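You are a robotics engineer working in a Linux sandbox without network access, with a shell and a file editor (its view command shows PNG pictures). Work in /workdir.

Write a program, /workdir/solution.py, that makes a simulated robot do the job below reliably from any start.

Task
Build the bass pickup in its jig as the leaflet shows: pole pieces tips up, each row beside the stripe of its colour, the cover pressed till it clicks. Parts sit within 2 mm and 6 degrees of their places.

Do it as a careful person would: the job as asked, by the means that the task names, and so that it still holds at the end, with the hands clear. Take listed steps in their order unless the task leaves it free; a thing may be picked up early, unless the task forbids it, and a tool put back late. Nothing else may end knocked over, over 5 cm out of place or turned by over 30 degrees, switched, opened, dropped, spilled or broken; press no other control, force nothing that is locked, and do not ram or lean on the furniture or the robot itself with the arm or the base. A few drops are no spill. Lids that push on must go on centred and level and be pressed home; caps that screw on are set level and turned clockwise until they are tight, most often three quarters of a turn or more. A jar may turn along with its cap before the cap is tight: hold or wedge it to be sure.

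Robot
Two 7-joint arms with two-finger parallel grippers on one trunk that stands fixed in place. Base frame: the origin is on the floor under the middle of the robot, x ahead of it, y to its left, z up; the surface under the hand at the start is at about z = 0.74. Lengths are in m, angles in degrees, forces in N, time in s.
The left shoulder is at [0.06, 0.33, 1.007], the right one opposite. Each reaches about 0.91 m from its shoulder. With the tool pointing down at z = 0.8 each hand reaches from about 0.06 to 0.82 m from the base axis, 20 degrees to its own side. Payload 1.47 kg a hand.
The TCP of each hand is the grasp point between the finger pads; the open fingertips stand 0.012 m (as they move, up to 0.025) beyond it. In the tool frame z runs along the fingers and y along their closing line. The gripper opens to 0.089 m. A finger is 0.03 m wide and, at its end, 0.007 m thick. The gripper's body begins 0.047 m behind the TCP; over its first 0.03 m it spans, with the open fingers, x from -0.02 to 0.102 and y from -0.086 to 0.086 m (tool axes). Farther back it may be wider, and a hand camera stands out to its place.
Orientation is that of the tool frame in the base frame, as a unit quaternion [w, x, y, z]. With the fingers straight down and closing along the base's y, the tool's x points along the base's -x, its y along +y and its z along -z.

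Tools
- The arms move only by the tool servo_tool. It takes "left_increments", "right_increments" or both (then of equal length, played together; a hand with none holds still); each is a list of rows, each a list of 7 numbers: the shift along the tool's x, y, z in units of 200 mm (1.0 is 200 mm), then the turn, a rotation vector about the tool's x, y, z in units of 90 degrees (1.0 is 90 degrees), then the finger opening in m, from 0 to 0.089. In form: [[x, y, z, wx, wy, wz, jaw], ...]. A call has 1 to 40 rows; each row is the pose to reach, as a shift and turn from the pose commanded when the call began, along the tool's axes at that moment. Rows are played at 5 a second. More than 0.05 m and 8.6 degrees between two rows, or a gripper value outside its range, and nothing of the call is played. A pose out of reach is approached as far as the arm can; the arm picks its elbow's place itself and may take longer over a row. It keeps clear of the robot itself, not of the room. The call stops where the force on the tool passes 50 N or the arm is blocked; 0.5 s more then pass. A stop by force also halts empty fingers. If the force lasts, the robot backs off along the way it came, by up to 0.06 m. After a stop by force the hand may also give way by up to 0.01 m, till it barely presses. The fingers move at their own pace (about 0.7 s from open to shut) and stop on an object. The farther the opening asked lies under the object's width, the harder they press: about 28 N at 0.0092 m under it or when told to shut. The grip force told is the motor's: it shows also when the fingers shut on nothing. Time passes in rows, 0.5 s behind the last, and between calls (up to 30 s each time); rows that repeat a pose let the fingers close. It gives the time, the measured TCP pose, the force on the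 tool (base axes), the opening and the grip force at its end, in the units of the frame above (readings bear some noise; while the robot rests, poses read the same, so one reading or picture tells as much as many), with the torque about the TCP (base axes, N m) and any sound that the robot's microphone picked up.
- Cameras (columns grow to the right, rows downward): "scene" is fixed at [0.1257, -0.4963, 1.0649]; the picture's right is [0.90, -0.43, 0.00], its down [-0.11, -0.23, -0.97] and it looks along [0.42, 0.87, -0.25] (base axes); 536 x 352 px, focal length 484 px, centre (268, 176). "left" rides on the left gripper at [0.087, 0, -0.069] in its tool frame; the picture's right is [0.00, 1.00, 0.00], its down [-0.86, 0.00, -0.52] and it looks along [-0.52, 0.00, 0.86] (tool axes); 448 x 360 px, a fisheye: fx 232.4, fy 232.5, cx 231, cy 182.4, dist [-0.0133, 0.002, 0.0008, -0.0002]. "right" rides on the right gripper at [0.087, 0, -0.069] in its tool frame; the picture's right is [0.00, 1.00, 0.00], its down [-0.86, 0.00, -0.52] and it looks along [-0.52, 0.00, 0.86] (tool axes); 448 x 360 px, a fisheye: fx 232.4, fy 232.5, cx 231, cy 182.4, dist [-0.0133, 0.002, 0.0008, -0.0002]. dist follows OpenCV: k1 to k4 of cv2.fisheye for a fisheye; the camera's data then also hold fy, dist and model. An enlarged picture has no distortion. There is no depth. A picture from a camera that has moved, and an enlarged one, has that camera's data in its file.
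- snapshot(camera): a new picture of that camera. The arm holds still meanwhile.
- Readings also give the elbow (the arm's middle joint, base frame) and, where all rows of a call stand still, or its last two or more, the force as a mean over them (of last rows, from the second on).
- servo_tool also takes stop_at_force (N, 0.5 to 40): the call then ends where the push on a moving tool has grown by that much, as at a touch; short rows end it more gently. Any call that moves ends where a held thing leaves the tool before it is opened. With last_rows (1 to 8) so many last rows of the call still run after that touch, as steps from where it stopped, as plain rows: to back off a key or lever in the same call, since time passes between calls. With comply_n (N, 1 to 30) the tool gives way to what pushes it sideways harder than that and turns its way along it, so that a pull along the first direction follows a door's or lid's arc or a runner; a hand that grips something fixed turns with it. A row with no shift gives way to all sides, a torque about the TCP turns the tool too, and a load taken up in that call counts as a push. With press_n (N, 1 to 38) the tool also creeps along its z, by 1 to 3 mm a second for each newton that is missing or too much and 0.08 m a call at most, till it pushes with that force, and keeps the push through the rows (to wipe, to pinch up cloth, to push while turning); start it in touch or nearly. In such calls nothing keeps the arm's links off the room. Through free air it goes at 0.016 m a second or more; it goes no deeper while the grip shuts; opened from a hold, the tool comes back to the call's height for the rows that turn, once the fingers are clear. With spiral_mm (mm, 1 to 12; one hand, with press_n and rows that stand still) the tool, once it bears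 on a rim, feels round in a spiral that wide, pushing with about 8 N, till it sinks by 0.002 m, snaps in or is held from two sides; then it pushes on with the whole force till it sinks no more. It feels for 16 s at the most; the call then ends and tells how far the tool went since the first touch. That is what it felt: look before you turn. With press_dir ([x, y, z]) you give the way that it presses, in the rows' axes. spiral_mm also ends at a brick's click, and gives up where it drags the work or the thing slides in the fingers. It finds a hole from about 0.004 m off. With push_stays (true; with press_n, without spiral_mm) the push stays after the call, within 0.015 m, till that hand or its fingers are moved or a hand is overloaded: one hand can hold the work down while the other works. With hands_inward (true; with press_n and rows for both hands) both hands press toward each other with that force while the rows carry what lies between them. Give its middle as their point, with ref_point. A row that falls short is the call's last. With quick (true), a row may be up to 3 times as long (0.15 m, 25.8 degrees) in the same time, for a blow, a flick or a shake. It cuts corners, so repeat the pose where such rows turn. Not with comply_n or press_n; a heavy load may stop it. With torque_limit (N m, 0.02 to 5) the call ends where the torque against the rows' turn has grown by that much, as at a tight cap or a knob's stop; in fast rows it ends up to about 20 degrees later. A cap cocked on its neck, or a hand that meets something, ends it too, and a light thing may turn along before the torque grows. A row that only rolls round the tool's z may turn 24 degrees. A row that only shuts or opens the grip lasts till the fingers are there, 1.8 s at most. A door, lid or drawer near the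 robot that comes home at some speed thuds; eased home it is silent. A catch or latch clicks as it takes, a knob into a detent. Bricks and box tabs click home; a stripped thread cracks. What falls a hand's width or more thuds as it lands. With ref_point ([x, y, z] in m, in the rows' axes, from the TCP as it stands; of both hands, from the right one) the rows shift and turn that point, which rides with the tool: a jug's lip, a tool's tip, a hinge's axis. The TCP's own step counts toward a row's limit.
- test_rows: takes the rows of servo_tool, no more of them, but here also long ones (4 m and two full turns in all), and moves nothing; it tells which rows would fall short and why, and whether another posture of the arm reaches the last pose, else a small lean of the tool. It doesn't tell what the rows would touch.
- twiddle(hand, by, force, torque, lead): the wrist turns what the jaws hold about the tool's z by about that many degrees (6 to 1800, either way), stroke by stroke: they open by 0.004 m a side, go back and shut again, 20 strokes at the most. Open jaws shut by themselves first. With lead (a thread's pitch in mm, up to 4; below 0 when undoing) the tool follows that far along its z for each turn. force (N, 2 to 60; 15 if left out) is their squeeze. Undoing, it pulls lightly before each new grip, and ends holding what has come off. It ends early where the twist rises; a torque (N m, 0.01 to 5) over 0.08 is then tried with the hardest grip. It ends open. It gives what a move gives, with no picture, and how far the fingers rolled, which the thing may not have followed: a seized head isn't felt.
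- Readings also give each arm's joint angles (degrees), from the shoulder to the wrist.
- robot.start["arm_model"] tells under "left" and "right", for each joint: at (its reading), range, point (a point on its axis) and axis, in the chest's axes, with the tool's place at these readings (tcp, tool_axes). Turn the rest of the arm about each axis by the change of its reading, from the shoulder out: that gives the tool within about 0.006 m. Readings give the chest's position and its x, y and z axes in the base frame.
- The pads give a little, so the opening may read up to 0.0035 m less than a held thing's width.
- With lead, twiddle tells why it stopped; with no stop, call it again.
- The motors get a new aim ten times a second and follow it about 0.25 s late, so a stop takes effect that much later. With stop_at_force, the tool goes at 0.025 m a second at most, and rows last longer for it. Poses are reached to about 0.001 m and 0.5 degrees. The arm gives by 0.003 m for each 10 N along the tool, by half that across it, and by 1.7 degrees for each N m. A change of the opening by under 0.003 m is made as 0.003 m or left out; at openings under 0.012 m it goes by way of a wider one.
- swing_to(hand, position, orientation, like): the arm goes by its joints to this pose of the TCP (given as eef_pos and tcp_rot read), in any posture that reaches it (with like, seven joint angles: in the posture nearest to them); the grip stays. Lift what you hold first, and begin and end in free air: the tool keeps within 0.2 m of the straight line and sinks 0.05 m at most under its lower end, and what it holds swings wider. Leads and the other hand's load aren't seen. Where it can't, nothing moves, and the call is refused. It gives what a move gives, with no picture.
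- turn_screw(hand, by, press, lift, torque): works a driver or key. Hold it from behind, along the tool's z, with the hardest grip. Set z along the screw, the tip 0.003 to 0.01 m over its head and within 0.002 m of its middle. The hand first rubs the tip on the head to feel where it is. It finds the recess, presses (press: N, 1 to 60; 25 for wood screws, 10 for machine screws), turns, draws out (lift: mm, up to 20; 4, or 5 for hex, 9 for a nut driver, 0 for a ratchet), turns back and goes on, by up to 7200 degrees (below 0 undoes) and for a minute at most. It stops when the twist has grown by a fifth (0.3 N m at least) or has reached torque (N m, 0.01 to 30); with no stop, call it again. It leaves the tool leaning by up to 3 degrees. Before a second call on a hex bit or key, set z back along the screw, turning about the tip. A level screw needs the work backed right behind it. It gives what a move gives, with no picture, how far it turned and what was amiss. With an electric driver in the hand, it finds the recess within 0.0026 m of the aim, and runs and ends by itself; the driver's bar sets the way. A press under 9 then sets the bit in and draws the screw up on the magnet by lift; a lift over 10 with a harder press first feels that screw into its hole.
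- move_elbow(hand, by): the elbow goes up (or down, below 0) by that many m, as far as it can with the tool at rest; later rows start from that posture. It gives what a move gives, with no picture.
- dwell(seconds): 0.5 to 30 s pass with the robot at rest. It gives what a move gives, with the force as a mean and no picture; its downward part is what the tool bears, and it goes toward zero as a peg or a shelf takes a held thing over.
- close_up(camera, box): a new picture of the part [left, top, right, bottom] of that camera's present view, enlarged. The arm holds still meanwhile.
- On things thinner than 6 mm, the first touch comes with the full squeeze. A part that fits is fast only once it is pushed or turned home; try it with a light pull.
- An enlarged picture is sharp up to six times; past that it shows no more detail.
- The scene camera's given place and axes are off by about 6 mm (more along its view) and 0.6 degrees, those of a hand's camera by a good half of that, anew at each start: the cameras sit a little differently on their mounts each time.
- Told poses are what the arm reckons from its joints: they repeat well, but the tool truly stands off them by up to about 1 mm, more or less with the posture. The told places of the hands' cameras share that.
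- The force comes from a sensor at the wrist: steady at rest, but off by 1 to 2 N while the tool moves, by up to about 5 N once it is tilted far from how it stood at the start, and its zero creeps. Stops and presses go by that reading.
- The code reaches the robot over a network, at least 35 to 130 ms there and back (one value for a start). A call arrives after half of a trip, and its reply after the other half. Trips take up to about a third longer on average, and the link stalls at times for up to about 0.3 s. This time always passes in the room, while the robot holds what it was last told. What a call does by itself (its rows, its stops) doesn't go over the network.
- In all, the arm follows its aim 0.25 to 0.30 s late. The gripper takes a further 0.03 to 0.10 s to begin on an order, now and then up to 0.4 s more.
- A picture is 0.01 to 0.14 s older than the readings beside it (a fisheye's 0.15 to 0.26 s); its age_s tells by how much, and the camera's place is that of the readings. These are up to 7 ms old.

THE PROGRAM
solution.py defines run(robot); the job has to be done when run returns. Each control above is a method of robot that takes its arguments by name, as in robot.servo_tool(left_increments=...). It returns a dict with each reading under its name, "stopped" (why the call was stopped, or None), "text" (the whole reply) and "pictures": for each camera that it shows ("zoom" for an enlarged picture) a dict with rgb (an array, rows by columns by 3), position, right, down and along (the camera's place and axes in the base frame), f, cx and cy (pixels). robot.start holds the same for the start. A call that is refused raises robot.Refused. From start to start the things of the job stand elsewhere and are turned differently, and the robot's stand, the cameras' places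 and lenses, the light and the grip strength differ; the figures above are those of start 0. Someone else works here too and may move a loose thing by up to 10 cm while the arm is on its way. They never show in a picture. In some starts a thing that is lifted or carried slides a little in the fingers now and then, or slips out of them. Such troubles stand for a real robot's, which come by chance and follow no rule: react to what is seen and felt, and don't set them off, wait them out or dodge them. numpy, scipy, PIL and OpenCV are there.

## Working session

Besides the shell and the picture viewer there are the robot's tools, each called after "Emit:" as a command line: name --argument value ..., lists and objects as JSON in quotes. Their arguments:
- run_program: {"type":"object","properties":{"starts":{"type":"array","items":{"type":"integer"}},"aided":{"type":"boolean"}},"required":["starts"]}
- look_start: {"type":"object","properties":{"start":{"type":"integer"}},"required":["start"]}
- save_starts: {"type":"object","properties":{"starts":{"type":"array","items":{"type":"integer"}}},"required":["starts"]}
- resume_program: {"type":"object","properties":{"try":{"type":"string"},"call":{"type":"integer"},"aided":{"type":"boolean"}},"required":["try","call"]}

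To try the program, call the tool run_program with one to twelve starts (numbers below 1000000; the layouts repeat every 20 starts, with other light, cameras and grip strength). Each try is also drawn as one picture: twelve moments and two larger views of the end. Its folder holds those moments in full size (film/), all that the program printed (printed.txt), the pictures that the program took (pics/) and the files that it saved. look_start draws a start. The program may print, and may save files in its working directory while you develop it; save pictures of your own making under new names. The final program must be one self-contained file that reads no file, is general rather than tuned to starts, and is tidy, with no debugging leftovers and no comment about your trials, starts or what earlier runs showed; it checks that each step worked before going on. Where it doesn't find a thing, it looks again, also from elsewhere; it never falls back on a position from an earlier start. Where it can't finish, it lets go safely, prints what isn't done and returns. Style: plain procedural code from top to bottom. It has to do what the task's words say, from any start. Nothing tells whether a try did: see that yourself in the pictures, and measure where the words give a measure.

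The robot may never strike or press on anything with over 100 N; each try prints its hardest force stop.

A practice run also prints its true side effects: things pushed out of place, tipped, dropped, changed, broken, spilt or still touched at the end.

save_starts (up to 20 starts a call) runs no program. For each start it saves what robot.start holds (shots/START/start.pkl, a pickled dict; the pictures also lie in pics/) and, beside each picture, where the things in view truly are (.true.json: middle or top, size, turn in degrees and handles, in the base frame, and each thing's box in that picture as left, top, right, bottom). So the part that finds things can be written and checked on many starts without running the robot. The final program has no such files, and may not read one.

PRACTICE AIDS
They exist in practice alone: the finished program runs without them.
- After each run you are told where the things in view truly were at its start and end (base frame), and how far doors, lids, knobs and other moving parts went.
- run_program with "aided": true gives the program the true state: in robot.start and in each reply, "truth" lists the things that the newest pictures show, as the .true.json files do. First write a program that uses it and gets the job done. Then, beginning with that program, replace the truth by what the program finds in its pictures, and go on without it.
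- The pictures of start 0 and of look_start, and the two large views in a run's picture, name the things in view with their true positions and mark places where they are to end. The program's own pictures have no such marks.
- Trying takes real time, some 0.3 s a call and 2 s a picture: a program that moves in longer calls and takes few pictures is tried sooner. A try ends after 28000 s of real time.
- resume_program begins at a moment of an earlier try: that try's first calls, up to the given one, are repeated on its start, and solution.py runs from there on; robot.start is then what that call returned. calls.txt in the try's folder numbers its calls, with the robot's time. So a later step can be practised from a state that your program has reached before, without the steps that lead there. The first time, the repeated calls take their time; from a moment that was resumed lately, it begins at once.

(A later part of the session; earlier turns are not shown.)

```bash
cd /workdir && cat src/p3.py; cat src/dbg.py; cat src/v.py; cat build.sh; cat src/t4.py
```

```text
# ------------------------------------------------------------- taking a part

def grasps(thing):
    """The ways to take a part, the best first. From a grip that is not square it has to be set down again."""
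    kind, f = thing["kind"], thing["frame"]
    along, depths = f[:3, 0], (GRIP[kind],)
    if lies(f):
        along, turns, offsets, pitches = -f[:3, 2], (0, 180), (-0.008, 0.009, 0.0255), (0,)
    elif kind in POLES:
        turns, offsets, pitches, depths = range(0, 360, 15), (0,), (0, 15, -15, 30), (GRIP[kind], 0.004)
    else:
        turns, pitches = (0, 180), (0, 12, -12, 24, -24)
        offsets = (0, 0.01, -0.01, 0.022, -0.022, 0.032, -0.032)
    points, ways = obstacles(f[:3, 3], thing), []
    for turn, offset, pitch, depth, gap in product(turns, offsets, pitches, depths, (0.004, 0.002)):
        tip = f[:3, 3] + offset * along
        tip[2] = max(tip[2] - depth, state["table"] + 0.001 + 0.016 * abs(np.sin(np.radians(pitch))))
        stance = np.array([*tip, wrist_yaw(tip, np.degrees(np.arctan2(along[1], along[0])) + turn), pitch])
        stance[:3] -= tool_frame(stance)[:3, 2] * fingertip(SIZE[kind][1])
        square = pitch == 0 and (turn == 0 and offset < 0 if lies(f) else abs(offset) < 0.011)
        cost = (0.003 * (not square) + 0.00004 * abs(pitch) + 0.02 * abs(offset) + 0.3 * (0.004 - gap)
                + 0.4 * (GRIP[kind] - depth) + 0.000002 * abs(stance[3] - 90))
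        if in_reach(raised(stance, 0.04)) and (lies(f) or tip[2] < f[2, 3] - 0.0015):
            ways.append(dict(stance=stance, opening=SIZE[kind][1] + 2 * gap, square=square, cost=cost))
    best = []
    for way in sorted(ways, key=lambda way: way["cost"]):
        if best and best[0]["merit"] > 0.005 - way["cost"]:
            break
        way["gap"] = clearance(tool_frame(way["stance"]), way["opening"], points)
        way["merit"] = min(way["gap"], 0.005) - way["cost"]
        if way["gap"] > -0.001 and not (best and best[0]["merit"] > way["merit"]) \
                and posture(way["stance"]) is not None:
            best = [way]
    return best


def holding():
    """Whether the fingers still stand as wide as the part."""
    if state["held"] and abs(reading("opening") - SIZE[state["held"][0]][1] + 0.001) > 0.004:
        dbg('LOST', state['held'][0], reading('opening'))
        state["held"] = None
    return state["held"] is not None


def let_go(rise=0.025):
    state["held"], width = None, reading("opening")
    set_jaw(max(width + 0.007, 0.0155))
    move(raised(state["stance"], rise), settle=0)


def pick(thing, way):
    """Look at the part from above, look again from close by, and take it. Returns the way taken, or None."""
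    kind, place = thing["kind"], thing["frame"][:3, 3]
    if abs(state["jaw"] - way["opening"]) > 0.003:
        set_jaw(way["opening"])
    if not travel(viewpoint(place, way["stance"][3])):
        return None
    half = 0.06 if kind in POLES else 0.085
    first = look(frame(place), half, half)
    chart(first, place, half)
    state["things"] = [other for other in state["things"] if other is not thing]
    near = [(np.linalg.norm(other["frame"][:2, 3] - place[:2]), other)
            for other in take_stock(first, place, half) if other["kind"] == kind]
    distance, thing = min(near, key=lambda pair: pair[0], default=(1, None))
    dbg('first look', kind, place, 'moved', round(distance, 4), thing and (thing['frame'][:3, 3], round(thing['share'], 2), lies(thing['frame'])))
    ways = grasps(thing) if distance < 0.03 else []
    if not ways:
        return None
    way, over = ways[0], state["stance"]
    dbg('way', way)
    state["jaw"], f = way["opening"], thing["frame"]
    if abs(way["stance"][3] - over[3]) > 45:
        over = viewpoint(f[:3, 3], way["stance"][3])
        if not travel(over):
            return None
    rise = max(f[2, 3] + 0.012, state["table"] + 0.03) + fingertip(way["opening"]) - way["stance"][2]
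    if not move(raised(way["stance"], rise), settle=3):
        return None
    second = look(f, *(np.array(SIZE[kind][:2]) / 2 + 0.014))
    if lies(f):
        share = fit_lying(second, kind, apply(f, [0, 0, -CAP / 2]))[1]
    else:
        f = fit([first, second], kind, f, rise=0.004, spans=(0.003, 0.0015, 0.0008))[0]
        dbg('stereo height', (f[2, 3] - state['table'] - SIZE[kind][2]) * 1000)
        stand = f[2, 3] - state["table"] - SIZE[kind][2]
        usual = min((0, SOCKET if kind in POLES else CORK), key=lambda level: abs(level - stand))
        if abs(usual - stand) < 0.002:
            sight = f[:3, 3] - second["camera"][:3, 3]
            f[:3, 3] += 0.7 * (usual - stand) * sight / sight[2]
        f, share = fit([second], kind, f, spans=(0.001, 0.0005))
    dbg('second look', (f[:3, 3] - thing['frame'][:3, 3]) * 1000, 'height', (f[2, 3] - state['table']) * 1000, 'share', round(share, 2))
    if share < 0.5:
        move(over, settle=0)
        return None
    stance = stance_of(f @ between(thing["frame"], tool_frame(way["stance"])), way["stance"][3])
    thing["frame"] = f
    move(raised(stance, rise - 0.006), settle=0)
    near_table = stance[2] - fingertip(SIZE[kind][1]) < state["table"] + 0.002
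    feel_down(stance[2] - 0.003 * near_table, 3)
    if tool()[2, 3] < stance[2] + 0.0012:
        if not lies(f):
            f = frame(f[:3, 3], stance[3])
        state["held"] = kind, between(tool_frame(state["stance"]), f)
        set_jaw(SIZE[kind][1] - 0.01)
        dbg('gripped', reading('opening'), reading('finger_force'), 'dz', (tool()[2, 3] - stance[2]) * 1000)
    if holding():
        state["things"] = [other for other in state["things"] if other is not thing]
    else:
        set_jaw(way["opening"])
    move(raised(stance, rise), over, settle=0)
    return way if holding() else None


def free_spots(kind):
    """Places on the bare table with room for the part and the fingers, the handiest first."""
    room = cv2.distanceTransform(tidied(state["map"]["table"], cv2.MORPH_CLOSE, 2).astype(np.uint8), cv2.DIST_L2, 5)
    spots = map_points(room * CELL > np.hypot(*SIZE[kind][:2]) / 2 + 0.016, state["table"])[::7]
    for thing in state["things"]:
        apart = (SIZE[kind][0] + SIZE[thing["kind"]][0]) / 2 + 0.02
        spots = spots[np.linalg.norm(spots[:, :2] - thing["frame"][:2, 3], axis=1) > apart]
    spots = spots[np.argsort(np.linalg.norm(spots[:, :2] - state["jig"][:2, 3] + (0.04, 0), axis=1))]
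    while len(spots):
        yield spots[0]
        spots = spots[np.linalg.norm(spots - spots[0], axis=1) > 0.02]


def set_aside(stand_up=False):
    """Set the held part down on a free spot; a lying pole can be tipped onto its foot on the way."""
    kind, grip = state["held"]
    pitch = 70 if stand_up else stance_of(np.linalg.inv(grip), 0)[4] if abs(grip[2, 2]) > 0.7 else 0
    _, width, height = SIZE[kind]
    body = apply(tool_frame([0, 0, 0, 0, pitch]) @ grip, corners(kind))
    tips = apply(tool_frame([0, 0, 0, 0, pitch]), grid(0.016, 0, 0.02) + (0, 0, fingertip(width)))
    foot = np.array([*body[:, :2].mean(0), min(body[:, 2].min(), tips[:, 2].min())])
    for spot, roll in product(free_spots(kind), (180, 150, 210) if stand_up else (110, 180, 60, 240)):
        yaw = bearing(spot) + roll
        stance = np.array([*spot - apply(frame(yaw=yaw), foot), yaw, pitch])
        again = np.array([*spot + (0, 0, 0.06), yaw, 0])
        if not (in_reach(stance) and in_reach(again)) or clearance(tool_frame(again), 0.06, state["tall"]) < 0.03 \
                or clearance(tool_frame(stance), width + 0.008, obstacles(spot, radius=0.25)) < 0.006:
            continue
        if not travel(raised(again, 0.05)) or not holding():
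            break
        move(raised(stance, 0.07), raised(stance, 0.008), settle=0)
        feel_down(stance[2] - 0.006, 3)
        dbg('set aside', kind, spot, stance, 'dz', (tool()[2, 3] - stance[2]) * 1000)
        if holding() and tool()[2, 3] > stance[2] + 0.005:
            move(raised(stance, 0.07), raised(again, 0.05), settle=0)
            continue
        let_go(0.07)
        move(raised(again, 0.05), settle=0)
        state["things"].append(dict(kind=kind, frame=frame(spot + (0, 0, height), yaw)))
        return
    if holding():
        raise Failed(f"no free spot was found for the {kind} part")


def fetch(kind):
    """End with a part of that kind held squarely."""
    searches = 0
    for _ in range(12):
        choices = [(way, thing) for thing in state["things"] if thing["kind"] == kind for way in grasps(thing)[:1]]
        if not choices:
            if searches == 3:
                break
            survey((90, 130, 50)[searches])
            searches += 1
            continue
        way, thing = max(choices, key=lambda choice: choice[0]["merit"] - 0.005 * lies(choice[1]["frame"]))
        way = pick(thing, way)
        if way is None:
            continue
        lying = abs(state["held"][1][2, 2]) < 0.7
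        if way["square"] and not lying:
            return
        set_aside(stand_up=lying and way["square"])
    raise Failed(f"no {kind} part could be found and taken")


# ------------------------------------------------------------ putting it in

def measure_held(felt):
    """See how the part sits between the fingers. Returns the view, or None if the part can't be made out."""
    kind, grip = state["held"]
    f, height, pole = tool() @ grip, SIZE[kind][2], kind in POLES
    view = look(f @ frame([0, 0, -height]), *(np.array(SIZE[kind][:2]) / 2 + 0.014))
    spans = (0.0008, 0.0005, 0.0003) if pole else (0.002, 0.0012, 0.0006, 0.0004)
    f, share = fit([view], kind, f, rise=0.0001 if felt else 0.0005, lean=2 if pole else 0.01, is_held=True, spans=spans)
    if share < 0.75:
        for reach, turn in ((0.003, 4), (0.008, 16)):
            guess = coarse_fit(view, kind, tool() @ grip, reach, turn, is_held=True)
            f, share = max((f, share), fit([view], kind, guess, rise=0.003, lean=3, is_held=True, spans=spans),
                           key=lambda result: result[1])
    change = between(tool() @ grip, f)
    dbg('held', kind, 'change', change[:3, 3] * 1000, Rotation.from_matrix(change[:3, :3]).as_rotvec(degrees=True), 'share', round(share, 2))
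    if share < 0.5:
        return None
    pitch = -np.degrees(np.arcsin(f[2, 0]))
    foot = frame(apply(f, [0, 0, -height]), heading(f), pitch * (abs(pitch) > 2))
    state["held"] = kind, between(tool(), foot @ frame([0, 0, height]))
    return view


def put_in(seat, lip, engaged):
    """Lower the held part into its seat and let go.

    A part that misses comes to rest at the lip's height over its seat; under the engaged height it is in.
    """
    kind, seat = state["held"][0], seat @ frame(yaw=180 * (abs(wrap(heading(seat) - 90)) > 90))

    def aim(height):
        return raised(stance_of(seat @ np.linalg.inv(state["held"][1]), 90), height)

    if not travel(aim(lip + 0.04)) or not holding():
        return False
    for attempt, along in enumerate((0, 0, 0.0006, -0.0006, 0, 0.0012, -0.0012)):
        move(aim(lip + 0.012), settle=3)
        view = holding() and measure_held(attempt > 0)
        if not view:
            return False
        if kind in POLES:
            to_mouth = frame([0, 0, lip - SIZE[kind][2]])
            mouth, share = fit([view], "hole", seat @ to_mouth)
            dbg('hole', between(seat @ to_mouth, mouth)[:2, 3] * 1000, round(share, 2))
            seat = mouth @ np.linalg.inv(to_mouth) if share > 0.6 else seat
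        move(aim(lip + 0.002) + (*seat[:2, 0] * along, 0, 0, 0), settle=1)
        touched = feel_down(aim(-0.002)[2])
        if not holding():
            return False
        left = tool()[2, 3] - aim(0)[2]
        dbg('down', kind, attempt, 'touched', touched, 'left', round(left * 1000, 2), 'xy', (tool()[:2, 3] - aim(0)[:2]) * 1000, 'F', reading('wrist_force'))
        if left < engaged:
            let_go()
            return True
        if abs(left - lip) < 0.003 and kind in POLES:
            state["held"] = kind, state["held"][1] @ frame([0, 0, lip - left])
    return False


def inspect(kind, seat):
    """Look at the jig from above. Returns the frame of the part if it is seen at its seat, else None."""
    move(stance_facing(state["jig"][:3, 3], 90 + wrap(heading(seat) - 90, 180), 0.085, 0.04), settle=3)
    view = look(state["jig"] @ frame([0, 0, 0.02]), 0.06, 0.05)
    f, share = fit([view], kind, seat, spans=(0.002, 0.0012, 0.0006, 0.0004))
    off = between(seat, f)
    dbg('inspect', kind, off[:3, 3] * 1000, round(heading(off), 2), 'share', round(share, 2))
    return frame(f[:3, 3], heading(f)) if share > 0.4 else None


def install(kind, seat, lip, engaged):
    for _ in range(4):
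        fetch(kind)
        if put_in(seat, lip, engaged):
            return
        if holding():
            set_aside()
    raise Failed(f"the {kind} part would not go in")


def build():
    built = state["built"]
    seat = state["jig"] @ frame([0, 0, BED + SIZE["plate"][2]])
    install("plate", seat, 0.002, 0.0015)
    proud = press(seat)
    dbg('plate felt', proud * 1000)
    built["plate"] = inspect("plate", seat @ frame([0, 0, proud]))
    for colour in POLES:
        seat = built["plate"] @ frame([0, ROW[colour], SIZE["coil"][2]])
        install("coil", seat, 0.008, 0.006)
        proud = press(seat, force=8)
        dbg('coil felt', proud * 1000)
        built[colour] = inspect("coil", seat @ frame([0, 0, proud]))
    for colour, u in product(POLES, HOLES):
        seat = built[colour] @ frame([u, 0, SIZE[colour][2] - SIZE["coil"][2]])
        install(colour, seat, 0.014, 0.009)
        inspect(colour, seat)
    seat = built["plate"] @ frame([0, 0, SIZE["cover"][2]])
    install("cover", seat, 0.014, 0.003)
    dbg('cover felt', press(seat, 0.037, force=4) * 1000)
    inspect("cover", seat)
    dbg('cover felt', press(seat, 0.037, force=35) * 1000, press(seat, 0.037, force=4) * 1000)
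    inspect("cover", seat)


def run(robot):
    set_up(robot)
    try:
        park_other_hand()
        calibrate(find_jig())
        survey()
        dbg('things', '; '.join(f"{t['kind']} {t['frame'][:3, 3]} {t['share']:.2f}{' LIES' * int(lies(t['frame']))}" for t in state['things']))
        build()
    except Failed as reason:
        print(f"Not done: {reason}.")
    move(at_height(state["stance"], state["table"] + 0.2))


# ======== development hooks
import pickle, time, sys, zlib
_snaps = {}
def restore(robot, folder, call):
    snaps = pickle.load(open(f'/workdir/runs/{folder}/snaps.pkl', 'rb'))
    state.update(pickle.loads(zlib.decompress(snaps[call])), robot=robot, lens=snaps['lens'])
    _snaps.update({k: v for k, v in snaps.items() if k != 'lens' and k < call})
    _count[0] = call
_views = []
_log = []
VERBOSE = globals().get('VERBOSE', False)
def print(*a):
    _log.append(f"[{state['reply']['time']:.0f}s v{len(_views)} c{_count[0]}] " + ' '.join(str(x) for x in a))
def off_plan(angles):
    d = np.array(reading('joint angles')) - angles
    return ('   off plan', np.round(angles), np.round(d)) if abs(d).max() > 5 else None
_as_view = as_view
def as_view(picture):
    v = _as_view(picture)
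    f = sys._getframe(1); names = []
    while f and len(names) < 6:
        names.append(f.f_code.co_name); f = f.f_back
    _views.append(dict({k: x for k, x in v.items() if k != 'rgb'}, gain=state.get('gain', 1), caller=names, table=state['table'], jig=state.get('jig'), time=state['reply']['time'],
                       built=dict(state['built']), leaflet=state['leaflet'], call=_count[0]))
    v['n'] = len(_views) - 1
    return v
_count = [0]
class _Robot:
    def __init__(self, robot):
        self.robot, self.start, self.Refused = robot, robot.start, robot.Refused
    def __getattr__(self, name):
        def call(**k):
            _snaps[_count[0]] = zlib.compress(pickle.dumps({a: b for a, b in state.items() if a not in ('robot', 'lens')} | dict(reply={a: b for a, b in state['reply'].items() if a != 'pictures'})), 1)
            try:
                r = getattr(self.robot, name)(**k)
            except self.Refused as e:
                print('   REFUSED', name, {a: np.round(b, 3) for a, b in k.items() if a in ('position', 'like')}, e)
                raise
            _count[0] += 1
            if name != 'close_up':
                sound = [l for l in r['text'].split('\n') if 'sound' in l.lower() or 'heard' in l.lower()]
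                if sound or VERBOSE or (r['stopped'] and ('stop_at_force' not in k or 'blocked' in r['stopped'] or 'left the' in r['stopped'])):
                    print('   ', name, r['left_eef_pos'], 'stopped:', r['stopped'], 'J', r['left_joint angles'], 'F', r['left_wrist_force'], sound)
            return r
        return call
_run = run
def run(robot):
    t0 = time.time()
    np.set_printoptions(precision=4, suppress=True, linewidth=200)
    try:
        _run(_Robot(robot))
    finally:
        pickle.dump(dict(_snaps, lens=state['lens']), open('snaps.pkl', 'wb'))
        pickle.dump(_views, open('views.pkl', 'wb'))
        pickle.dump({k: v for k, v in state.items() if k not in ('robot', 'reply', 'lens')}, open('state.pkl', 'wb'))
        print('real', round(time.time() - t0), 'views', len(_views))
        open('log.txt', 'w').write('\n'.join(_log) + '\n')
dbg = print
VERBOSE = True
#!/bin/bash
# build.sh [final]
cd /workdir
if [ "$1" = final ]; then cat src/p1.py src/p2.py src/p3.py | grep -v '^ *dbg(' > solution.py
else (cat src/p1.py src/p2.py src/p3.py $1; cat src/dbg.py) > solution.py; fi
python -c "import ast;ast.parse(open('solution.py').read())"
VERBOSE = True
def run(robot):
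    state.update(pickle.load(open('/workdir/runs/016_start3/state.pkl', 'rb')), robot=robot, reply=robot.start, lens=pickle.load(open('/workdir/shots/3/start.pkl', 'rb'))['pictures']['left'])
    state.update(command=tool(), held=None, samples=np.ones(3))
    state['jaw'] = 0.042
    state['stance'] = stance_of(tool(), 90)
    play([state['stance']] * 2, press_n=8, spiral_mm=2.5)
    dbg(state['reply']['text'][:900])
    dbg(tool()[:3, 3])
    look(state['jig'], 0.07, 0.06)
    let_go()
    seat = state["jig"] @ frame([0, 0, BED + SIZE["plate"][2]])
    dbg('plate felt', press(seat) * 1000)
    inspect("plate", seat)
```

```bash
cd /workdir && sed -n 355,440p src/p1.py; cat ed.py; cat lg.sh; cat off.py; cat show.py; cat t_sur.py; cat t_pole.py
```

```text
            return True
        if state["wall"] != wall:
            break
    dbg('NO ROUTE', stance)
    return False


# ---------------------------------------------------------------- pictures

def told_camera(picture):
    f = frame(picture["position"])
    axes = np.stack([picture["right"], picture["down"], picture["along"]], axis=1)
    f[:3, :3] = Rotation.from_matrix(axes).as_matrix()
    return f


def as_view(picture):
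    """A picture with its corrected camera frame and with the table's colour made standard."""
    rgb = picture["rgb"].astype(np.float32)
    r, g, b = rgb[::3, ::3].reshape(-1, 3).T
    bluish = (g > 1.06 * r) & (g < 1.45 * r) & (b > 1.05 * g) & (b < 1.4 * g) & (g > 25)
    if bluish.mean() > 0.1:
        state["gain"] = TABLE_BLUE / np.median(np.stack([r, g, b], 1)[bluish], axis=0)
    told = told_camera(picture)
    return dict(picture, rgb=rgb * np.float32(state.get("gain", 1)), told=told, camera=told @ state["correction"],
                tool=tool(), opening=reading("opening"), held=state["held"])


def project(view, points):
    """Columns and rows of base-frame points; whole numbers are the pixels' middles."""
    x, y, z = ((points - view["camera"][:3, 3]) @ view["camera"][:3, :3]).T
    if view.get("model") == "fisheye":
        r = np.maximum(np.hypot(x, y), 1e-9)
        angle = np.arctan2(r, z)
        scale = angle * (1 + sum(k * angle ** (2 * i + 2) for i, k in enumerate(view["dist"]))) / r
    else:
        scale = 1 / np.maximum(z, 1e-3)
    return np.stack([view["cx"] + view["f"] * x * scale,
                     view["cy"] + view.get("fy", view["f"]) * y * scale], axis=-1) - 0.5


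def look(f, half_length, half_width):
    """An enlarged picture of the hand's camera that takes in a rectangle around the frame."""
    rows, columns = state["lens"]["rgb"].shape[:2]
    camera = tool() @ state["mount"] @ state["correction"]
    pixels = project(dict(state["lens"], camera=camera), apply(f, grid(half_length, half_width, half_width)))
    low = np.clip(np.floor(pixels.min(0)), 0, [columns - 30, rows - 30])
    high = np.clip(np.ceil(pixels.max(0)) + 1, low + 30, [columns, rows])
    reply = state["robot"].close_up(camera=HAND, box=[int(v) for v in (*low, *high)])
    return as_view(reply["pictures"]["zoom"])


def crosses(eye, points, low, high):
    """Which sight lines from the eye to the points pass through the box."""
    d = points - eye
    d = np.where(abs(d) < 1e-9, 1e-9, d)
    a, b = (np.array(low) - eye) / d, (np.array(high) - eye) / d
    enter, leave = np.minimum(a, b).max(-1), np.maximum(a, b).min(-1)
    return (enter < leave) & (enter < 1) & (leave > 0)


def in_sight(view, points, margin=0.002, behind_held=True):
    """Which points are in the picture and not hidden by the gripper, what it holds or the leaflet."""
    pixels = project(view, points)
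    seen = (pixels > 2).all(-1) & (pixels < np.array(view["rgb"].shape[1::-1]) - 3).all(-1)
    to_tool = np.linalg.inv(view["tool"])
    eye, local = apply(to_tool, view["camera"][:3, 3]), apply(to_tool, points)
    for low, high in gripper_boxes(view["opening"])[:-1]:
        seen &= ~crosses(eye, local, low - margin, high + margin)
    if state["leaflet"]:
        face, half = state["leaflet"]
        to_face = np.linalg.inv(face)
        seen &= ~crosses(apply(to_face, view["camera"][:3, 3]), apply(to_face, points), -half, half)
    if view["held"] and behind_held:
        kind, grip = view["held"]
        to_part = np.linalg.inv(grip)
        half = np.array(SIZE[kind]) * (0.5, 0.5, 1) + margin
        seen &= ~crosses(apply(to_part, eye), apply(to_part, local), -half, half * (1, 1, 0) + margin)
    return seen


def plan_view(view, low, high, z, cell):
    """The picture laid out on the level z: points, colours and what is in sight; index [x, y]."""
    x, y = np.meshgrid(np.arange(low[0], high[0], cell), np.arange(low[1], high[1], cell), indexing="ij")
    points = np.stack([x, y, np.full_like(x, z)], axis=-1)
    pixels = project(view, points.reshape(-1, 3)).reshape(*x.shape, 2).astype(np.float32)
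def edit(path):
    class E:
        def __enter__(s): s.t=open(path).read(); return s
        def __exit__(s,e,*a):
            if e is None: open(path,'w').write(s.t)
        def rep(s,a,b):
            assert s.t.count(a)==1,(a,s.t.count(a)); s.t=s.t.replace(a,b)
        def between(s,a,b,new):
            i=s.t.index(a); j=s.t.index(b,i) if b else len(s.t); s.t=s.t[:i]+new+s.t[j:]
    return E()
#!/bin/bash
# lg.sh run [pattern]
grep -h -E "${2:-down|felt|inspect|hole|held|NO ROUTE|LOST|Not done|REFUSED|set aside|real|heard|sound|blocked|limit|jig}" runs/$1*/log.txt | sed 's/  */ /g; s/np\.//g' | cut -c1-${W:-170}
import sys, types, pickle
exec(''.join(open(f'/workdir/src/p{i}.py').read() for i in (1,2,3))); dbg=lambda *a: None
from ld import *
from mont import mont
from tab import truth
np.set_printoptions(precision=3, suppress=True, linewidth=200)
def opened(run):
    S=pickle.load(open(f'runs/{run}/state.pkl','rb')); state.clear(); state.update(S); state['held']=None
    return load(run)
"""show.py run n1 n2 ... : montage of views; suffix h draws the held model"""
import sys
exec(open('src/p1.py').read())
from ld import *
from mont import mont
V=load(sys.argv[1]); ims=[];lab=[]
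for a in sys.argv[2:]:
    n=int(a.rstrip('h')); v=rgb(V[n]); state['leaflet']=v['leaflet']
    if a.endswith('h') and v['held']:
        k,g=v['held']; ims.append(draw(globals(),v,k,v['tool']@g,True))
    else: ims.append(cv2.imread(v['file']))
    lab.append(f"{n} {v['caller'][1]}")
mont(ims,min(len(ims),4),'tmp/m.png',1.0 if len(ims)<=4 else 0.85,lab)
exec(open('off.py').read())
import glob,re
KIND={'brass':'plate','pickup coil':'coil','red-':'red','blue-':'blue','eight':'cover'}
def parts(start):
    out=[]
    for t in truth(start%20):
        for k,v in KIND.items():
            if t['name'].startswith(k): out.append((v,np.array(t['centre']),t['yaw']))
    return out
def check(run,show=None):
    V=opened(run); start=int(run.split('start')[1]); x,y=state['jig'][:2,3]
    idx=[n for n,v in enumerate(V) if v['caller'][1] in('survey','<listcomp>')][:8]
    mids=[np.array([x-0.02+dx,y+a,state['table']]) for a in (0.27,0.08,-0.11,-0.3) for dx in (-0.11,0.11)]
    found=[]
    for n,m in zip(idx,mids):
        v=rgb(V[n]); found+=[dict(t,n=n) for t in spot_slabs(v,m,0.19)+spot_poles(v,m,0.19)]
    P=parts(start); line=[]
    for k,c,yaw in P:
        hits=[t for t in found if t['kind']==k and np.linalg.norm(t['frame'][:2,3]-c[:2])<0.01]
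        line.append(f"{k[:2]}:"+('/'.join(f"{t['share']:.1f}"[1:]+'L'*int(lies(t['frame'])) if t['share']<0.95 else '1'+'L'*int(lies(t['frame'])) for t in hits) or f'MISS{c[:2]}'))
    false=[(t['kind'],t['frame'][:2,3],round(t['share'],2),t['n']) for t in found if not any(t['kind']==k and np.linalg.norm(t['frame'][:2,3]-c[:2])<0.01 for k,c,_ in P)]
    print(run,' '.join(line),'FALSE',false)
    return V,idx,mids
if __name__=='__main__':
    for r in sys.argv[1:]: check(r)
import sys
exec(open('src/p1.py').read())
from ld import *
from mont import mont
np.set_printoptions(precision=2, suppress=True, linewidth=200)
V=load('019_start3'); state['leaflet']=None; state['held']=None
ims=[];data=[]
for n,v in enumerate(V):
    if not v['held'] or v['held'][0] not in POLES: continue
    v=rgb(v); k,g=v["held"]; g=g.copy(); g[1,3]=0; f0=v["tool"]@g
    f=coarse_fit(v,k,f0,0.003,0,True)
    a,sa=fit([v],k,f0@frame([between(f0,f)[0,3]+between(f0,f)[2,3],0,0]),is_held=True,spans=(0.0008,0.0005,0.0003))
    b,sb=fit([v],k,a,rise=0.003,lean=3,is_held=True,spans=(0.0008,0.0005,0.0003))
    ga,gb=between(v['tool'],a),between(v['tool'],b)
    print(n,k,'fixed',ga[:3,3]*1000,round(sa,2),'free',gb[:3,3]*1000,Rotation.from_matrix(between(f0,b)[:3,:3]).as_rotvec(degrees=True),round(sb,2))
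    ims.append(draw(globals(),v,k,a,True,0.0004)); data.append((v,k,a))
mont(ims[:8],4,'tmp/m.png',0.9)
# per ring residuals
for v,k,a in data:
    E,_=find_edges(v,k,a,0.0005,True); m=misfit(v,E,a)*1000
    z=E[:,2]; out=[]
    for sel in (abs(z+CAP)<1e-4, z<-0.01, (z>-1e-4)&(E[:,0]<-0.002), (z>-1e-4)&(E[:,0]>0.002),(z>-1e-4)&(abs(E[:,0])<0.002)): out.append(np.median(m[sel]) if sel.any() else np.nan)
    print(np.array(out))
```

```bash
cd /workdir && ./lg.sh 020_start0 | cut -c1-220 | grep -v "way {" | head -120
```

```text
[28s v7 c18] calib z 757.3273443954395 felt 752.73309019301
[28s v7 c18] jig [578.6269 269.7558 752.7336] -90.14 corr [ 0.2407 -0.0135 0.8704] [0.2344 0.0687 0.1464] med 0.054 6
[55s v18 c43] held plate change [ 0.576 -1.2588 -0.2693] [-0.0001 -0. -0.214 ] share 0.96
[57s v18 c45] down plate 0 touched True left 0.11 xy [ 0.2588 -0.1057] F [0.0, 0.1, 0.1]
[64s v18 c50] plate felt 0.09946282009809515
[65s v19 c52] inspect plate [ 0.0686 0.3471 -0. ] 0.22 share 0.87
[82s v22 c64] held coil change [ 0.1331 -1.0616 -0.7096] [ 0. 0.0001 -0.0684] share 0.99
[85s v22 c66] down coil 0 touched True left -0.39 xy [0.3377 0.3159] F [0.4, 0.1, 0.3]
[92s v22 c71] coil felt -0.09995430785303405
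[93s v23 c73] inspect coil [ 0.134 0.2912 -0.0003] -0.08 share 0.85
[127s v37 c104] held coil change [-0.6243 -1.2807 -0.5949] [-0. 0.0001 -0.1842] share 0.87
[130s v37 c106] down coil 0 touched True left 3.93 xy [0.1583 0.2281] F [0.0, 0.2, 0.2]
[137s v37 c111] coil felt -0.19995430785313406
[138s v38 c113] inspect coil [ 0.2691 0.356 -0.0003] -0.31 share 0.78
[155s v41 c125] held red change [ 0.1809 -0.0695 0.0556] [ 0.3372 3.5431 -0.0118] share 0.51
[155s v41 c125] hole [0.3227 0.2648] 1.0
[157s v41 c127] down red 0 touched True left 14.23 xy [-0.2322 -0.0786] F [0.2, 0.4, -0.2]
[159s v42 c129] held red change [ 1.9217 -0.4462 -1.267 ] [-2.7047 -3.4856 -0.0945] share 0.6
[159s v42 c129] hole [ 0.1531 -0.6477] 1.0
[162s v42 c131] down red 1 touched True left 2.1 xy [0.3439 0.2146] F [-0.1, 0.3, 0.5]
[165s v43 c135] inspect red [-0.0357 0.46 -0.0001] -0.0 share 1.0
[177s v46 c146] held red change [ 0.4622 -0.3545 -0.5307] [-1.6389 -3.3074 -0.0572] share 0.66
[177s v46 c146] hole [ 0.2898 -0.6171] 1.0
[180s v46 c148] down red 0 touched True left 3.81 xy [ 0.2224 -0.3238] F [-0.1, -0.3, 0.8]
[183s v47 c152] inspect red [ 0.0269 0.1631 -0. ] 0.0 share 0.92
[196s v50 c163] held red change [ 0.3172 -0.8091 -0.0011] [0.1232 0.1397 0. ] share 0.94
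[196s v50 c163] hole [ 0.2753 -0.4532] 1.0
[199s v50 c165] down red 0 touched True left 3.63 xy [ 0.1524 -0.2362] F [0.1, 0.0, 0.2]
[203s v51 c169] inspect red [-0.1076 0.6292 -0. ] 0.0 share 0.7
[216s v54 c180] held red change [ 0.4036 -0.709 -0.0437] [-0.5107 -0.0226 -0. ] share 0.73
[216s v54 c180] hole [ 0.41 -0.8283] 1.0
[219s v54 c182] down red 0 touched True left 3.58 xy [ 0.0699 -0.235 ] F [-0.1, -0.1, 0.7]
[223s v55 c186] inspect red [-0.2684 -0.4595 -0. ] 0.0 share 1.0
[236s v58 c197] held blue change [-0.3777 -0.3629 1.7024] [ 1.3066 3.8132 -0.0456] share 0.52
[236s v58 c197] hole [ 0.6094 -0.2264] 1.0
[239s v58 c199] down blue 0 touched True left 16.15 xy [0.8433 0.0529] F [0.0, 0.4, 0.5]
[240s v59 c201] held blue change [ 2.2713 -0.8604 -0.0157] [-0.6637 -3.5884 -0.0232] share 0.85
[240s v59 c201] hole [ 0.4091 -0.1874] 1.0
[243s v59 c203] down blue 1 touched True left 2.94 xy [ 0.2652 -0.7387] F [0.0, 0.3, 0.8]
[247s v60 c207] inspect blue [-0.3582 0.4178 -0. ] -0.0 share 0.98
[258s v63 c218] held blue change [-0.712 -0.3855 1.3667] [-0.1554 2.9528 0.0054] share 0.59
[258s v63 c218] hole [ 0.5435 -0.2937] 1.0
[261s v63 c220] down blue 0 touched True left 16.18 xy [-0.0261 -0.0412] F [0.0, 0.3, 0.3]
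[262s v64 c222] held blue change [ 2.3544 -0.563 -0.9168] [ 0.7315 -1.9978 0.0064] share 0.97
[262s v64 c222] hole [-0.5024 0.09 ] 1.0
[264s v64 c224] down blue 1 touched True left 11.8 xy [0.1244 0.5999] F [0.1, 0.4, -0.2]
[266s v65 c226] held blue change [-0.8613 -0.4835 -1.776 ] [ 0.3299 -2.3413 0.0058] share 0.95
[266s v65 c226] hole [ 0.1434 -0.2558] 1.0
[269s v65 c228] down blue 2 touched True left 2.15 xy [0.0443 0.6108] F [0.0, -0.2, 0.2]
[273s v66 c232] inspect blue [-0.6924 0.0343 0. ] -0.0 share 0.55
[285s v69 c243] held blue change [-2.1201 -0.3848 3.065 ] [ 0.3148 2.0228 -0.0082] share 0.6
[285s v69 c243] hole [ 0.6097 -0.3205] 1.0
[287s v69 c245] down blue 0 touched True left 17.23 xy [0.0668 0.058 ] F [-0.2, 0.0, 0.6]
[288s v70 c247] held blue change [ 1.7752 -0.8384 -2.3312] [ 0.8699 -2.368 0.0076] share 0.9
[288s v70 c247] hole [-0.0357 0.2223] 1.0
[291s v70 c249] down blue 1 touched True left 4.41 xy [-0.2377 -0.144 ] F [0.4, -0.1, 0.6]
[295s v71 c253] inspect blue [-1.1174 -0.9449 -0. ] -0.0 share 0.62
[324s v90 c288] held blue change [ 0.0441 -0.7722 -0.0322] [-1.1839 -0.5098 -0. ] share 0.69
[324s v90 c288] hole [1.0932 0.4752] 1.0
[327s v90 c290] down blue 0 touched True left 3.5 xy [ 0.1873 -0.1352] F [0.3, -0.1, 0.4]
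[331s v91 c294] inspect blue [-1.449 -1.0492 -0. ] -0.0 share 1.0
[376s v119 c339] Not done: no cover part could be found and taken.
[378s v119 c340] real 766 views 119
```

```bash
cd /workdir && sed -n 338,360p src/p1.py; cat ld.py; cat mont.py; cat tab.py; ls runs | tail -12; grep -v "way {" runs/020_start0/log.txt | sed -n 60,110p | cut -c1-200
```

```text
        choices = [angles] + [turned_over] * int(abs(turned_over[[0, 2]]).max() < 160)
        postures.append(next((choice for choice in choices if path_is_free(postures[-1], choice)), None))
        if postures[-1] is None:
            return None
    return postures[1:]


def travel(stance):
    """Rise clear of the table's things and swing to the stance, if need be by a way round."""
    if state["stance"][2] < state["table"] + 0.085:
        move(at_height(state["stance"], state["table"] + 0.09), settle=0)
    start, wall = state["stance"], state["wall"]
    halfway = raised((start + stance) / 2, 0.01)
    for stops in ([], [halfway], [hub(stance)], [hub(start)], [hub(start), hub(stance)]):
        postures = plan(stops + [stance])
        dbg('route', len(stops) + 1, stance, 'J', np.round(postures[-1])) if postures and (VERBOSE or stops) else None
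        if postures and all(map(swing, stops + [stance], postures)):
            return True
        if state["wall"] != wall:
            break
    dbg('NO ROUTE', stance)
    return False

import pickle,glob,cv2,numpy as np
def load(run):
    V=pickle.load(open(f'runs/{run}/views.pkl','rb'))
    files=sorted(glob.glob(f'runs/{run}/pics/*_zoom.png'),key=lambda f:int(f.split('/')[-1].split('_')[0]))
    for v,f in zip(V,files): v['file']=f
    return V
def rgb(v):
    if 'rgb' not in v:
        v['rgb']=(cv2.imread(v['file'])[...,::-1].astype(np.float32)*v['gain']).astype(np.float32)
    return v
def draw(G,v,kind,f,held=False,span=0.0008,im=None,scale=1):
    if im is None: im=cv2.resize(np.clip(v['rgb'][...,::-1]*1.3,0,255).astype(np.uint8),None,fx=scale,fy=scale,interpolation=cv2.INTER_CUBIC)
    for rows,t in G['outlines'](kind,held):
        _,p,_,_=G['edge_points'](v,rows,f,held)
        for q in p: cv2.circle(im,(int(round((q[0]+.5)*scale-.5)),int(round((q[1]+.5)*scale-.5))),1,(0,255,255),-1)
    e,_=G['find_edges'](v,kind,f,span,held)
    for q in e[:,3:5]: cv2.circle(im,(int(round((q[0]+.5)*scale-.5)),int(round((q[1]+.5)*scale-.5))),1,(0,255,0),-1)
    return im
import cv2,numpy as np,sys
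def mont(files,cols,out,scale=1.0,labels=None):
    ims=[cv2.imread(f) if isinstance(f,str) else f for f in files]
    ims=[cv2.resize(i,None,fx=scale,fy=scale,interpolation=cv2.INTER_CUBIC if scale>1 else cv2.INTER_AREA) for i in ims]
    h=max(i.shape[0] for i in ims);w=max(i.shape[1] for i in ims)
    rows=(len(ims)+cols-1)//cols
    M=np.zeros((rows*h,cols*w,3),np.uint8)
    for k,i in enumerate(ims):
        r,c=divmod(k,cols); M[r*h:r*h+i.shape[0],c*w:c*w+i.shape[1]]=i
        cv2.putText(M,str(labels[k]) if labels else str(k),(c*w+4,r*h+16),0,0.5,(0,255,255),1)
    cv2.imwrite(out,M)
if __name__=='__main__':
    mont(sys.argv[4:],int(sys.argv[2]),sys.argv[1],float(sys.argv[3]),[f.split('/')[-1] for f in sys.argv[4:]])
import json,pickle,sys
def truth(i):
    T={}
    for c in ['scene','right','left']:
        for t in json.load(open(f'shots/{i}/pics/000_{c}.true.json'))['things']:
            T[(t['name'],tuple(t['centre']))]=t
    return list(T.values())
if __name__=='__main__':
  for i in range(20):
    s=pickle.load(open(f'shots/{i}/start.pkl','rb'))
    print('==',i,'L',s['left_eef_pos'],'R',s['right_eef_pos'])
    T=sorted(truth(i),key=lambda t:t['name'])
    print('  '+'; '.join(f"{t['name'].split()[0][:5]}{'-coil' if 'coil' in t['name'] else ''} {t['centre'][0]:.3f},{t['centre'][1]:.3f},{t['centre'][2]:.3f}"+(f" y{t['yaw']:.0f}" if 'pole' not in t['name'] or t['tilt'] else '')+(f" TILT{t['tilt']}" if t['tilt'] else '') for t in T if any(k in t['name'] for k in ['pole','pickup','brass','magnet','jig'])))
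010_start1
011_start1
012_start1
013_start3
014_start3
015_start3
016_start3
017_start3
018_start3
019_start3
020_start0
020_start2
[67s v19 c54]     swing_to [0.6564, 0.3036, 0.8382] stopped: None J [24.5, 35.2, -27.0, 94.0, 18.6, 55.4, 12.8] F [0.0, -0.2, -0.2] []
[71s v20 c55] first look coil [0.6892 0.3162 0.7532] moved 0.0014 (array([0.6885, 0.3174, 0.7538]), 0.7, np.False_)
[71s v20 c56]     servo_tool [0.6884, 0.3177, 0.7951] stopped: None J [19.6, 44.7, -24.5, 85.3, 21.1, 54.7, 10.8] F [0.0, 0.1, -0.2] []
[73s v21 c57] stereo height -1.006625411277261
[73s v21 c57] second look [0.1501 0.492  0.2506] height 13.698059735258505 share 0.77
[73s v21 c58]     servo_tool [0.6885, 0.3179, 0.7888] stopped: None J [19.4, 45.2, -24.2, 85.4, 21.2, 53.9, 10.2] F [0.1, -0.2, 0.0] []
[74s v21 c59]     servo_tool [0.6882, 0.3178, 0.7744] stopped: None J [19.1, 46.6, -23.6, 85.6, 21.7, 52.4, 10.0] F [-0.1, 0.2, 0.0] []
[75s v21 c60]     servo_tool [0.6882, 0.3178, 0.7744] stopped: None J [19.1, 46.6, -23.6, 85.6, 21.7, 52.4, 10.0] F [0.1, -0.1, 0.0] []
[77s v21 c60] gripped 0.0228 26.8 dz -0.08092244802637705
[77s v21 c61]     servo_tool [0.6565, 0.303, 0.8385] stopped: None J [23.9, 34.8, -26.2, 94.3, 18.1, 54.9, 13.1] F [0.0, -0.1, -0.6] []
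[78s v21 c61] route 1 [ 0.5672  0.2697  0.8453 90.0841 -0.0003] J [ 47.  22. -43. 117.  20.  49. -97.]
[78s v21 c62]     swing_to [0.5668, 0.2696, 0.8454] stopped: None J [44.1, 21.1, -39.7, 116.7, 17.8, 48.2, -95.4] F [0.0, -0.2, -0.5] []
[81s v21 c63]     servo_tool [0.5671, 0.27, 0.817] stopped: None J [42.2, 24.3, -37.3, 117.5, 20.6, 44.7, -97.2] F [0.1, -0.1, -0.6] []
[82s v22 c64] held coil change [ 0.1331 -1.0616 -0.7096] [ 0.      0.0001 -0.0684] share 0.99
[82s v22 c65]     servo_tool [0.5665, 0.2695, 0.8082] stopped: None J [41.7, 25.2, -36.6, 118.0, 21.4, 43.5, -97.7] F [0.2, 0.0, -0.5] []
[84s v22 c66]     servo_tool [0.5665, 0.2697, 0.7976] stopped: stopped in row 5 (left hand): the force on the tool changed by as much as was asked; the commanded pose now lies on the row's line, as fa
[85s v22 c66] down coil 0 touched True left -0.39 xy [0.3377 0.3159] F [0.4, 0.1, 0.3]
[85s v22 c67]     servo_tool [0.5665, 0.2697, 0.7976] stopped: None J [40.8, 26.4, -35.5, 118.2, 22.4, 42.1, -98.9] F [0.2, 0.1, -0.1] []
[87s v22 c68]     servo_tool [0.5662, 0.2691, 0.8221] stopped: None J [41.9, 23.3, -36.9, 117.7, 19.5, 45.0, -96.9] F [0.0, -0.1, 0.3] []
[87s v22 c69]     servo_tool [0.5672, 0.2704, 0.8112] stopped: None J [40.9, 24.7, -35.9, 117.8, 20.6, 43.7, -97.8] F [0.0, 0.0, 0.1] []
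[89s v22 c70]     servo_tool [0.5671, 0.2697, 0.801] stopped: stopped in row 5 (left hand): the force on the tool changed by as much as was asked; the commanded pose now lies on the row's line, as far
[91s v22 c71]     servo_tool [0.567, 0.2704, 0.8109] stopped: None J [40.5, 24.6, -35.5, 117.9, 20.4, 43.4, -97.7] F [0.1, 0.1, -0.3] []
[92s v22 c71] coil felt -0.09995430785303405
[92s v22 c72]     servo_tool [0.5783, 0.3096, 0.8379] stopped: None J [36.8, 23.0, -37.0, 115.1, 18.4, 47.7, -100.6] F [-0.1, 0.0, -0.1] []
[93s v23 c73] inspect coil [ 0.134   0.2912 -0.0003] -0.08 share 0.85
[93s v23 c73] route 1 [ 0.5386  0.4498  0.9803 90.      0.    ] J [  57.   15.  -78.  109.   16.   68. -116.]
[93s v23 c74]     swing_to [0.5393, 0.4491, 0.9801] stopped: None J [54.8, 12.4, -73.6, 109.8, 12.7, 67.0, -113.5] F [0.2, 0.0, 0.0] []
[96s v25 c76] route 1 [ 0.5386  0.3598  0.9803 90.      0.    ] J [  78.   15.  -87.  113.   16.   68. -106.]
[96s v25 c77]     swing_to [0.539, 0.36, 0.9801] stopped: None J [76.9, 11.7, -85.3, 112.9, 12.9, 66.6, -103.5] F [-0.1, 0.0, -0.1] []
[98s v27 c79] route 1 [ 0.5386  0.1698  0.9803 90.      0.    ] J [ 82.  16. -70. 107.  16.  68. -83.]
[98s v27 c80]     swing_to [0.5382, 0.1696, 0.9801] stopped: None J [80.5, 14.3, -67.6, 107.1, 14.3, 67.9, -82.0] F [0.1, -0.3, -0.1] []
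[100s v29 c82] route 1 [ 0.5386 -0.0202  0.9803 90.      0.    ] J [ 62.  28. -34.  83.  16.  75. -63.]
[100s v29 c83]     swing_to [0.5387, -0.0209, 0.9803] stopped: None J [59.8, 27.0, -30.9, 82.5, 13.8, 74.3, -62.1] F [0.2, 0.1, -0.1] []
[101s v31 c86]     servo_tool [0.5382, -0.0199, 0.9804] stopped: None J [59.9, 26.7, -31.0, 83.0, 13.8, 74.0, -62.2] F [0.2, 0.3, 0.0] []
[105s v31 c86] route 1 [  0.4063   0.2906   0.8377 187.1607   0.    ] J [ 131.   18. -123.  151.   23.   41.   -4.]
[105s v31 c87]     swing_to [0.4061, 0.291, 0.8375] stopped: None J [127.1, 20.1, -118.9, 150.8, 26.5, 42.4, -6.4] F [0.3, 0.0, -0.1] []
[107s v32 c88] first look coil [0.441  0.295  0.7527] moved 0.0008 (array([0.4418, 0.295 , 0.7543]), 0.74, np.False_)
[107s v32 c89]     servo_tool [0.4423, 0.2949, 0.7951] stopped: None J [111.9, -9.9, -108.5, 145.9, -17.9, 32.4, 26.0] F [-0.1, 0.0, 0.0] []
[109s v33 c90] stereo height 0.07604043136512188
[109s v33 c90] second look [-0.0201  0.0011  0.0979] height 14.02281212940959 share 0.0
[109s v33 c91]     servo_tool [0.4062, 0.2907, 0.8377] stopped: None J [68.1, -21.5, -63.5, 150.6, -28.9, 43.1, 35.5] F [0.1, 0.2, -0.4] []
[110s v33 c91] route 1 [  0.4071   0.2902   0.8393 187.8      0.    ] J [-48. -18.  57. 151.  23.  42.  -3.]
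[110s v33 c92]     swing_to [0.4073, 0.2905, 0.839] stopped: None J [-45.9, -16.9, 54.0, 151.0, 20.9, 41.0, -1.2] F [0.1, 0.2, 0.1] []
[114s v34 c93] first look coil [0.4418 0.295  0.7543] moved 0.073 (array([0.4694, 0.3626, 0.7534]), 0.86, np.False_)
[114s v34 c93] route 1 [  0.4345   0.3594   0.8384 185.3205   0.    ] J [-75. -16.  72. 146.  23.  42. -16.]
[114s v34 c94]     swing_to [0.4351, 0.3596, 0.839] stopped: None J [-73.8, -15.1, 70.2, 145.8, 21.7, 41.5, -15.3] F [0.2, -0.1, 0.0] []
[115s v35 c95] first look coil [0.4694 0.3626 0.7534] moved 0.0003 (array([0.4691, 0.3625, 0.7543]), 0.72, np.False_)
[115s v35 c96]     servo_tool [0.4693, 0.363, 0.7954] stopped: None J [-119.1, -16.8, 116.2, 139.9, 26.6, 35.6, -19.0] F [0.1, 0.1, 0.0] []
[117s v36 c97] stereo height 1.3012295341177216
[117s v36 c97] second look [-0.5419  0.4357  0.4412] height 14.390360170203675 share 0.77
[117s v36 c98]     servo_tool [0.4685, 0.3633, 0.7896] stopped: None J [-120.4, -17.7, 117.7, 140.0, 28.2, 35.0, -20.2] F [0.2, 0.0, 0.2] []
```

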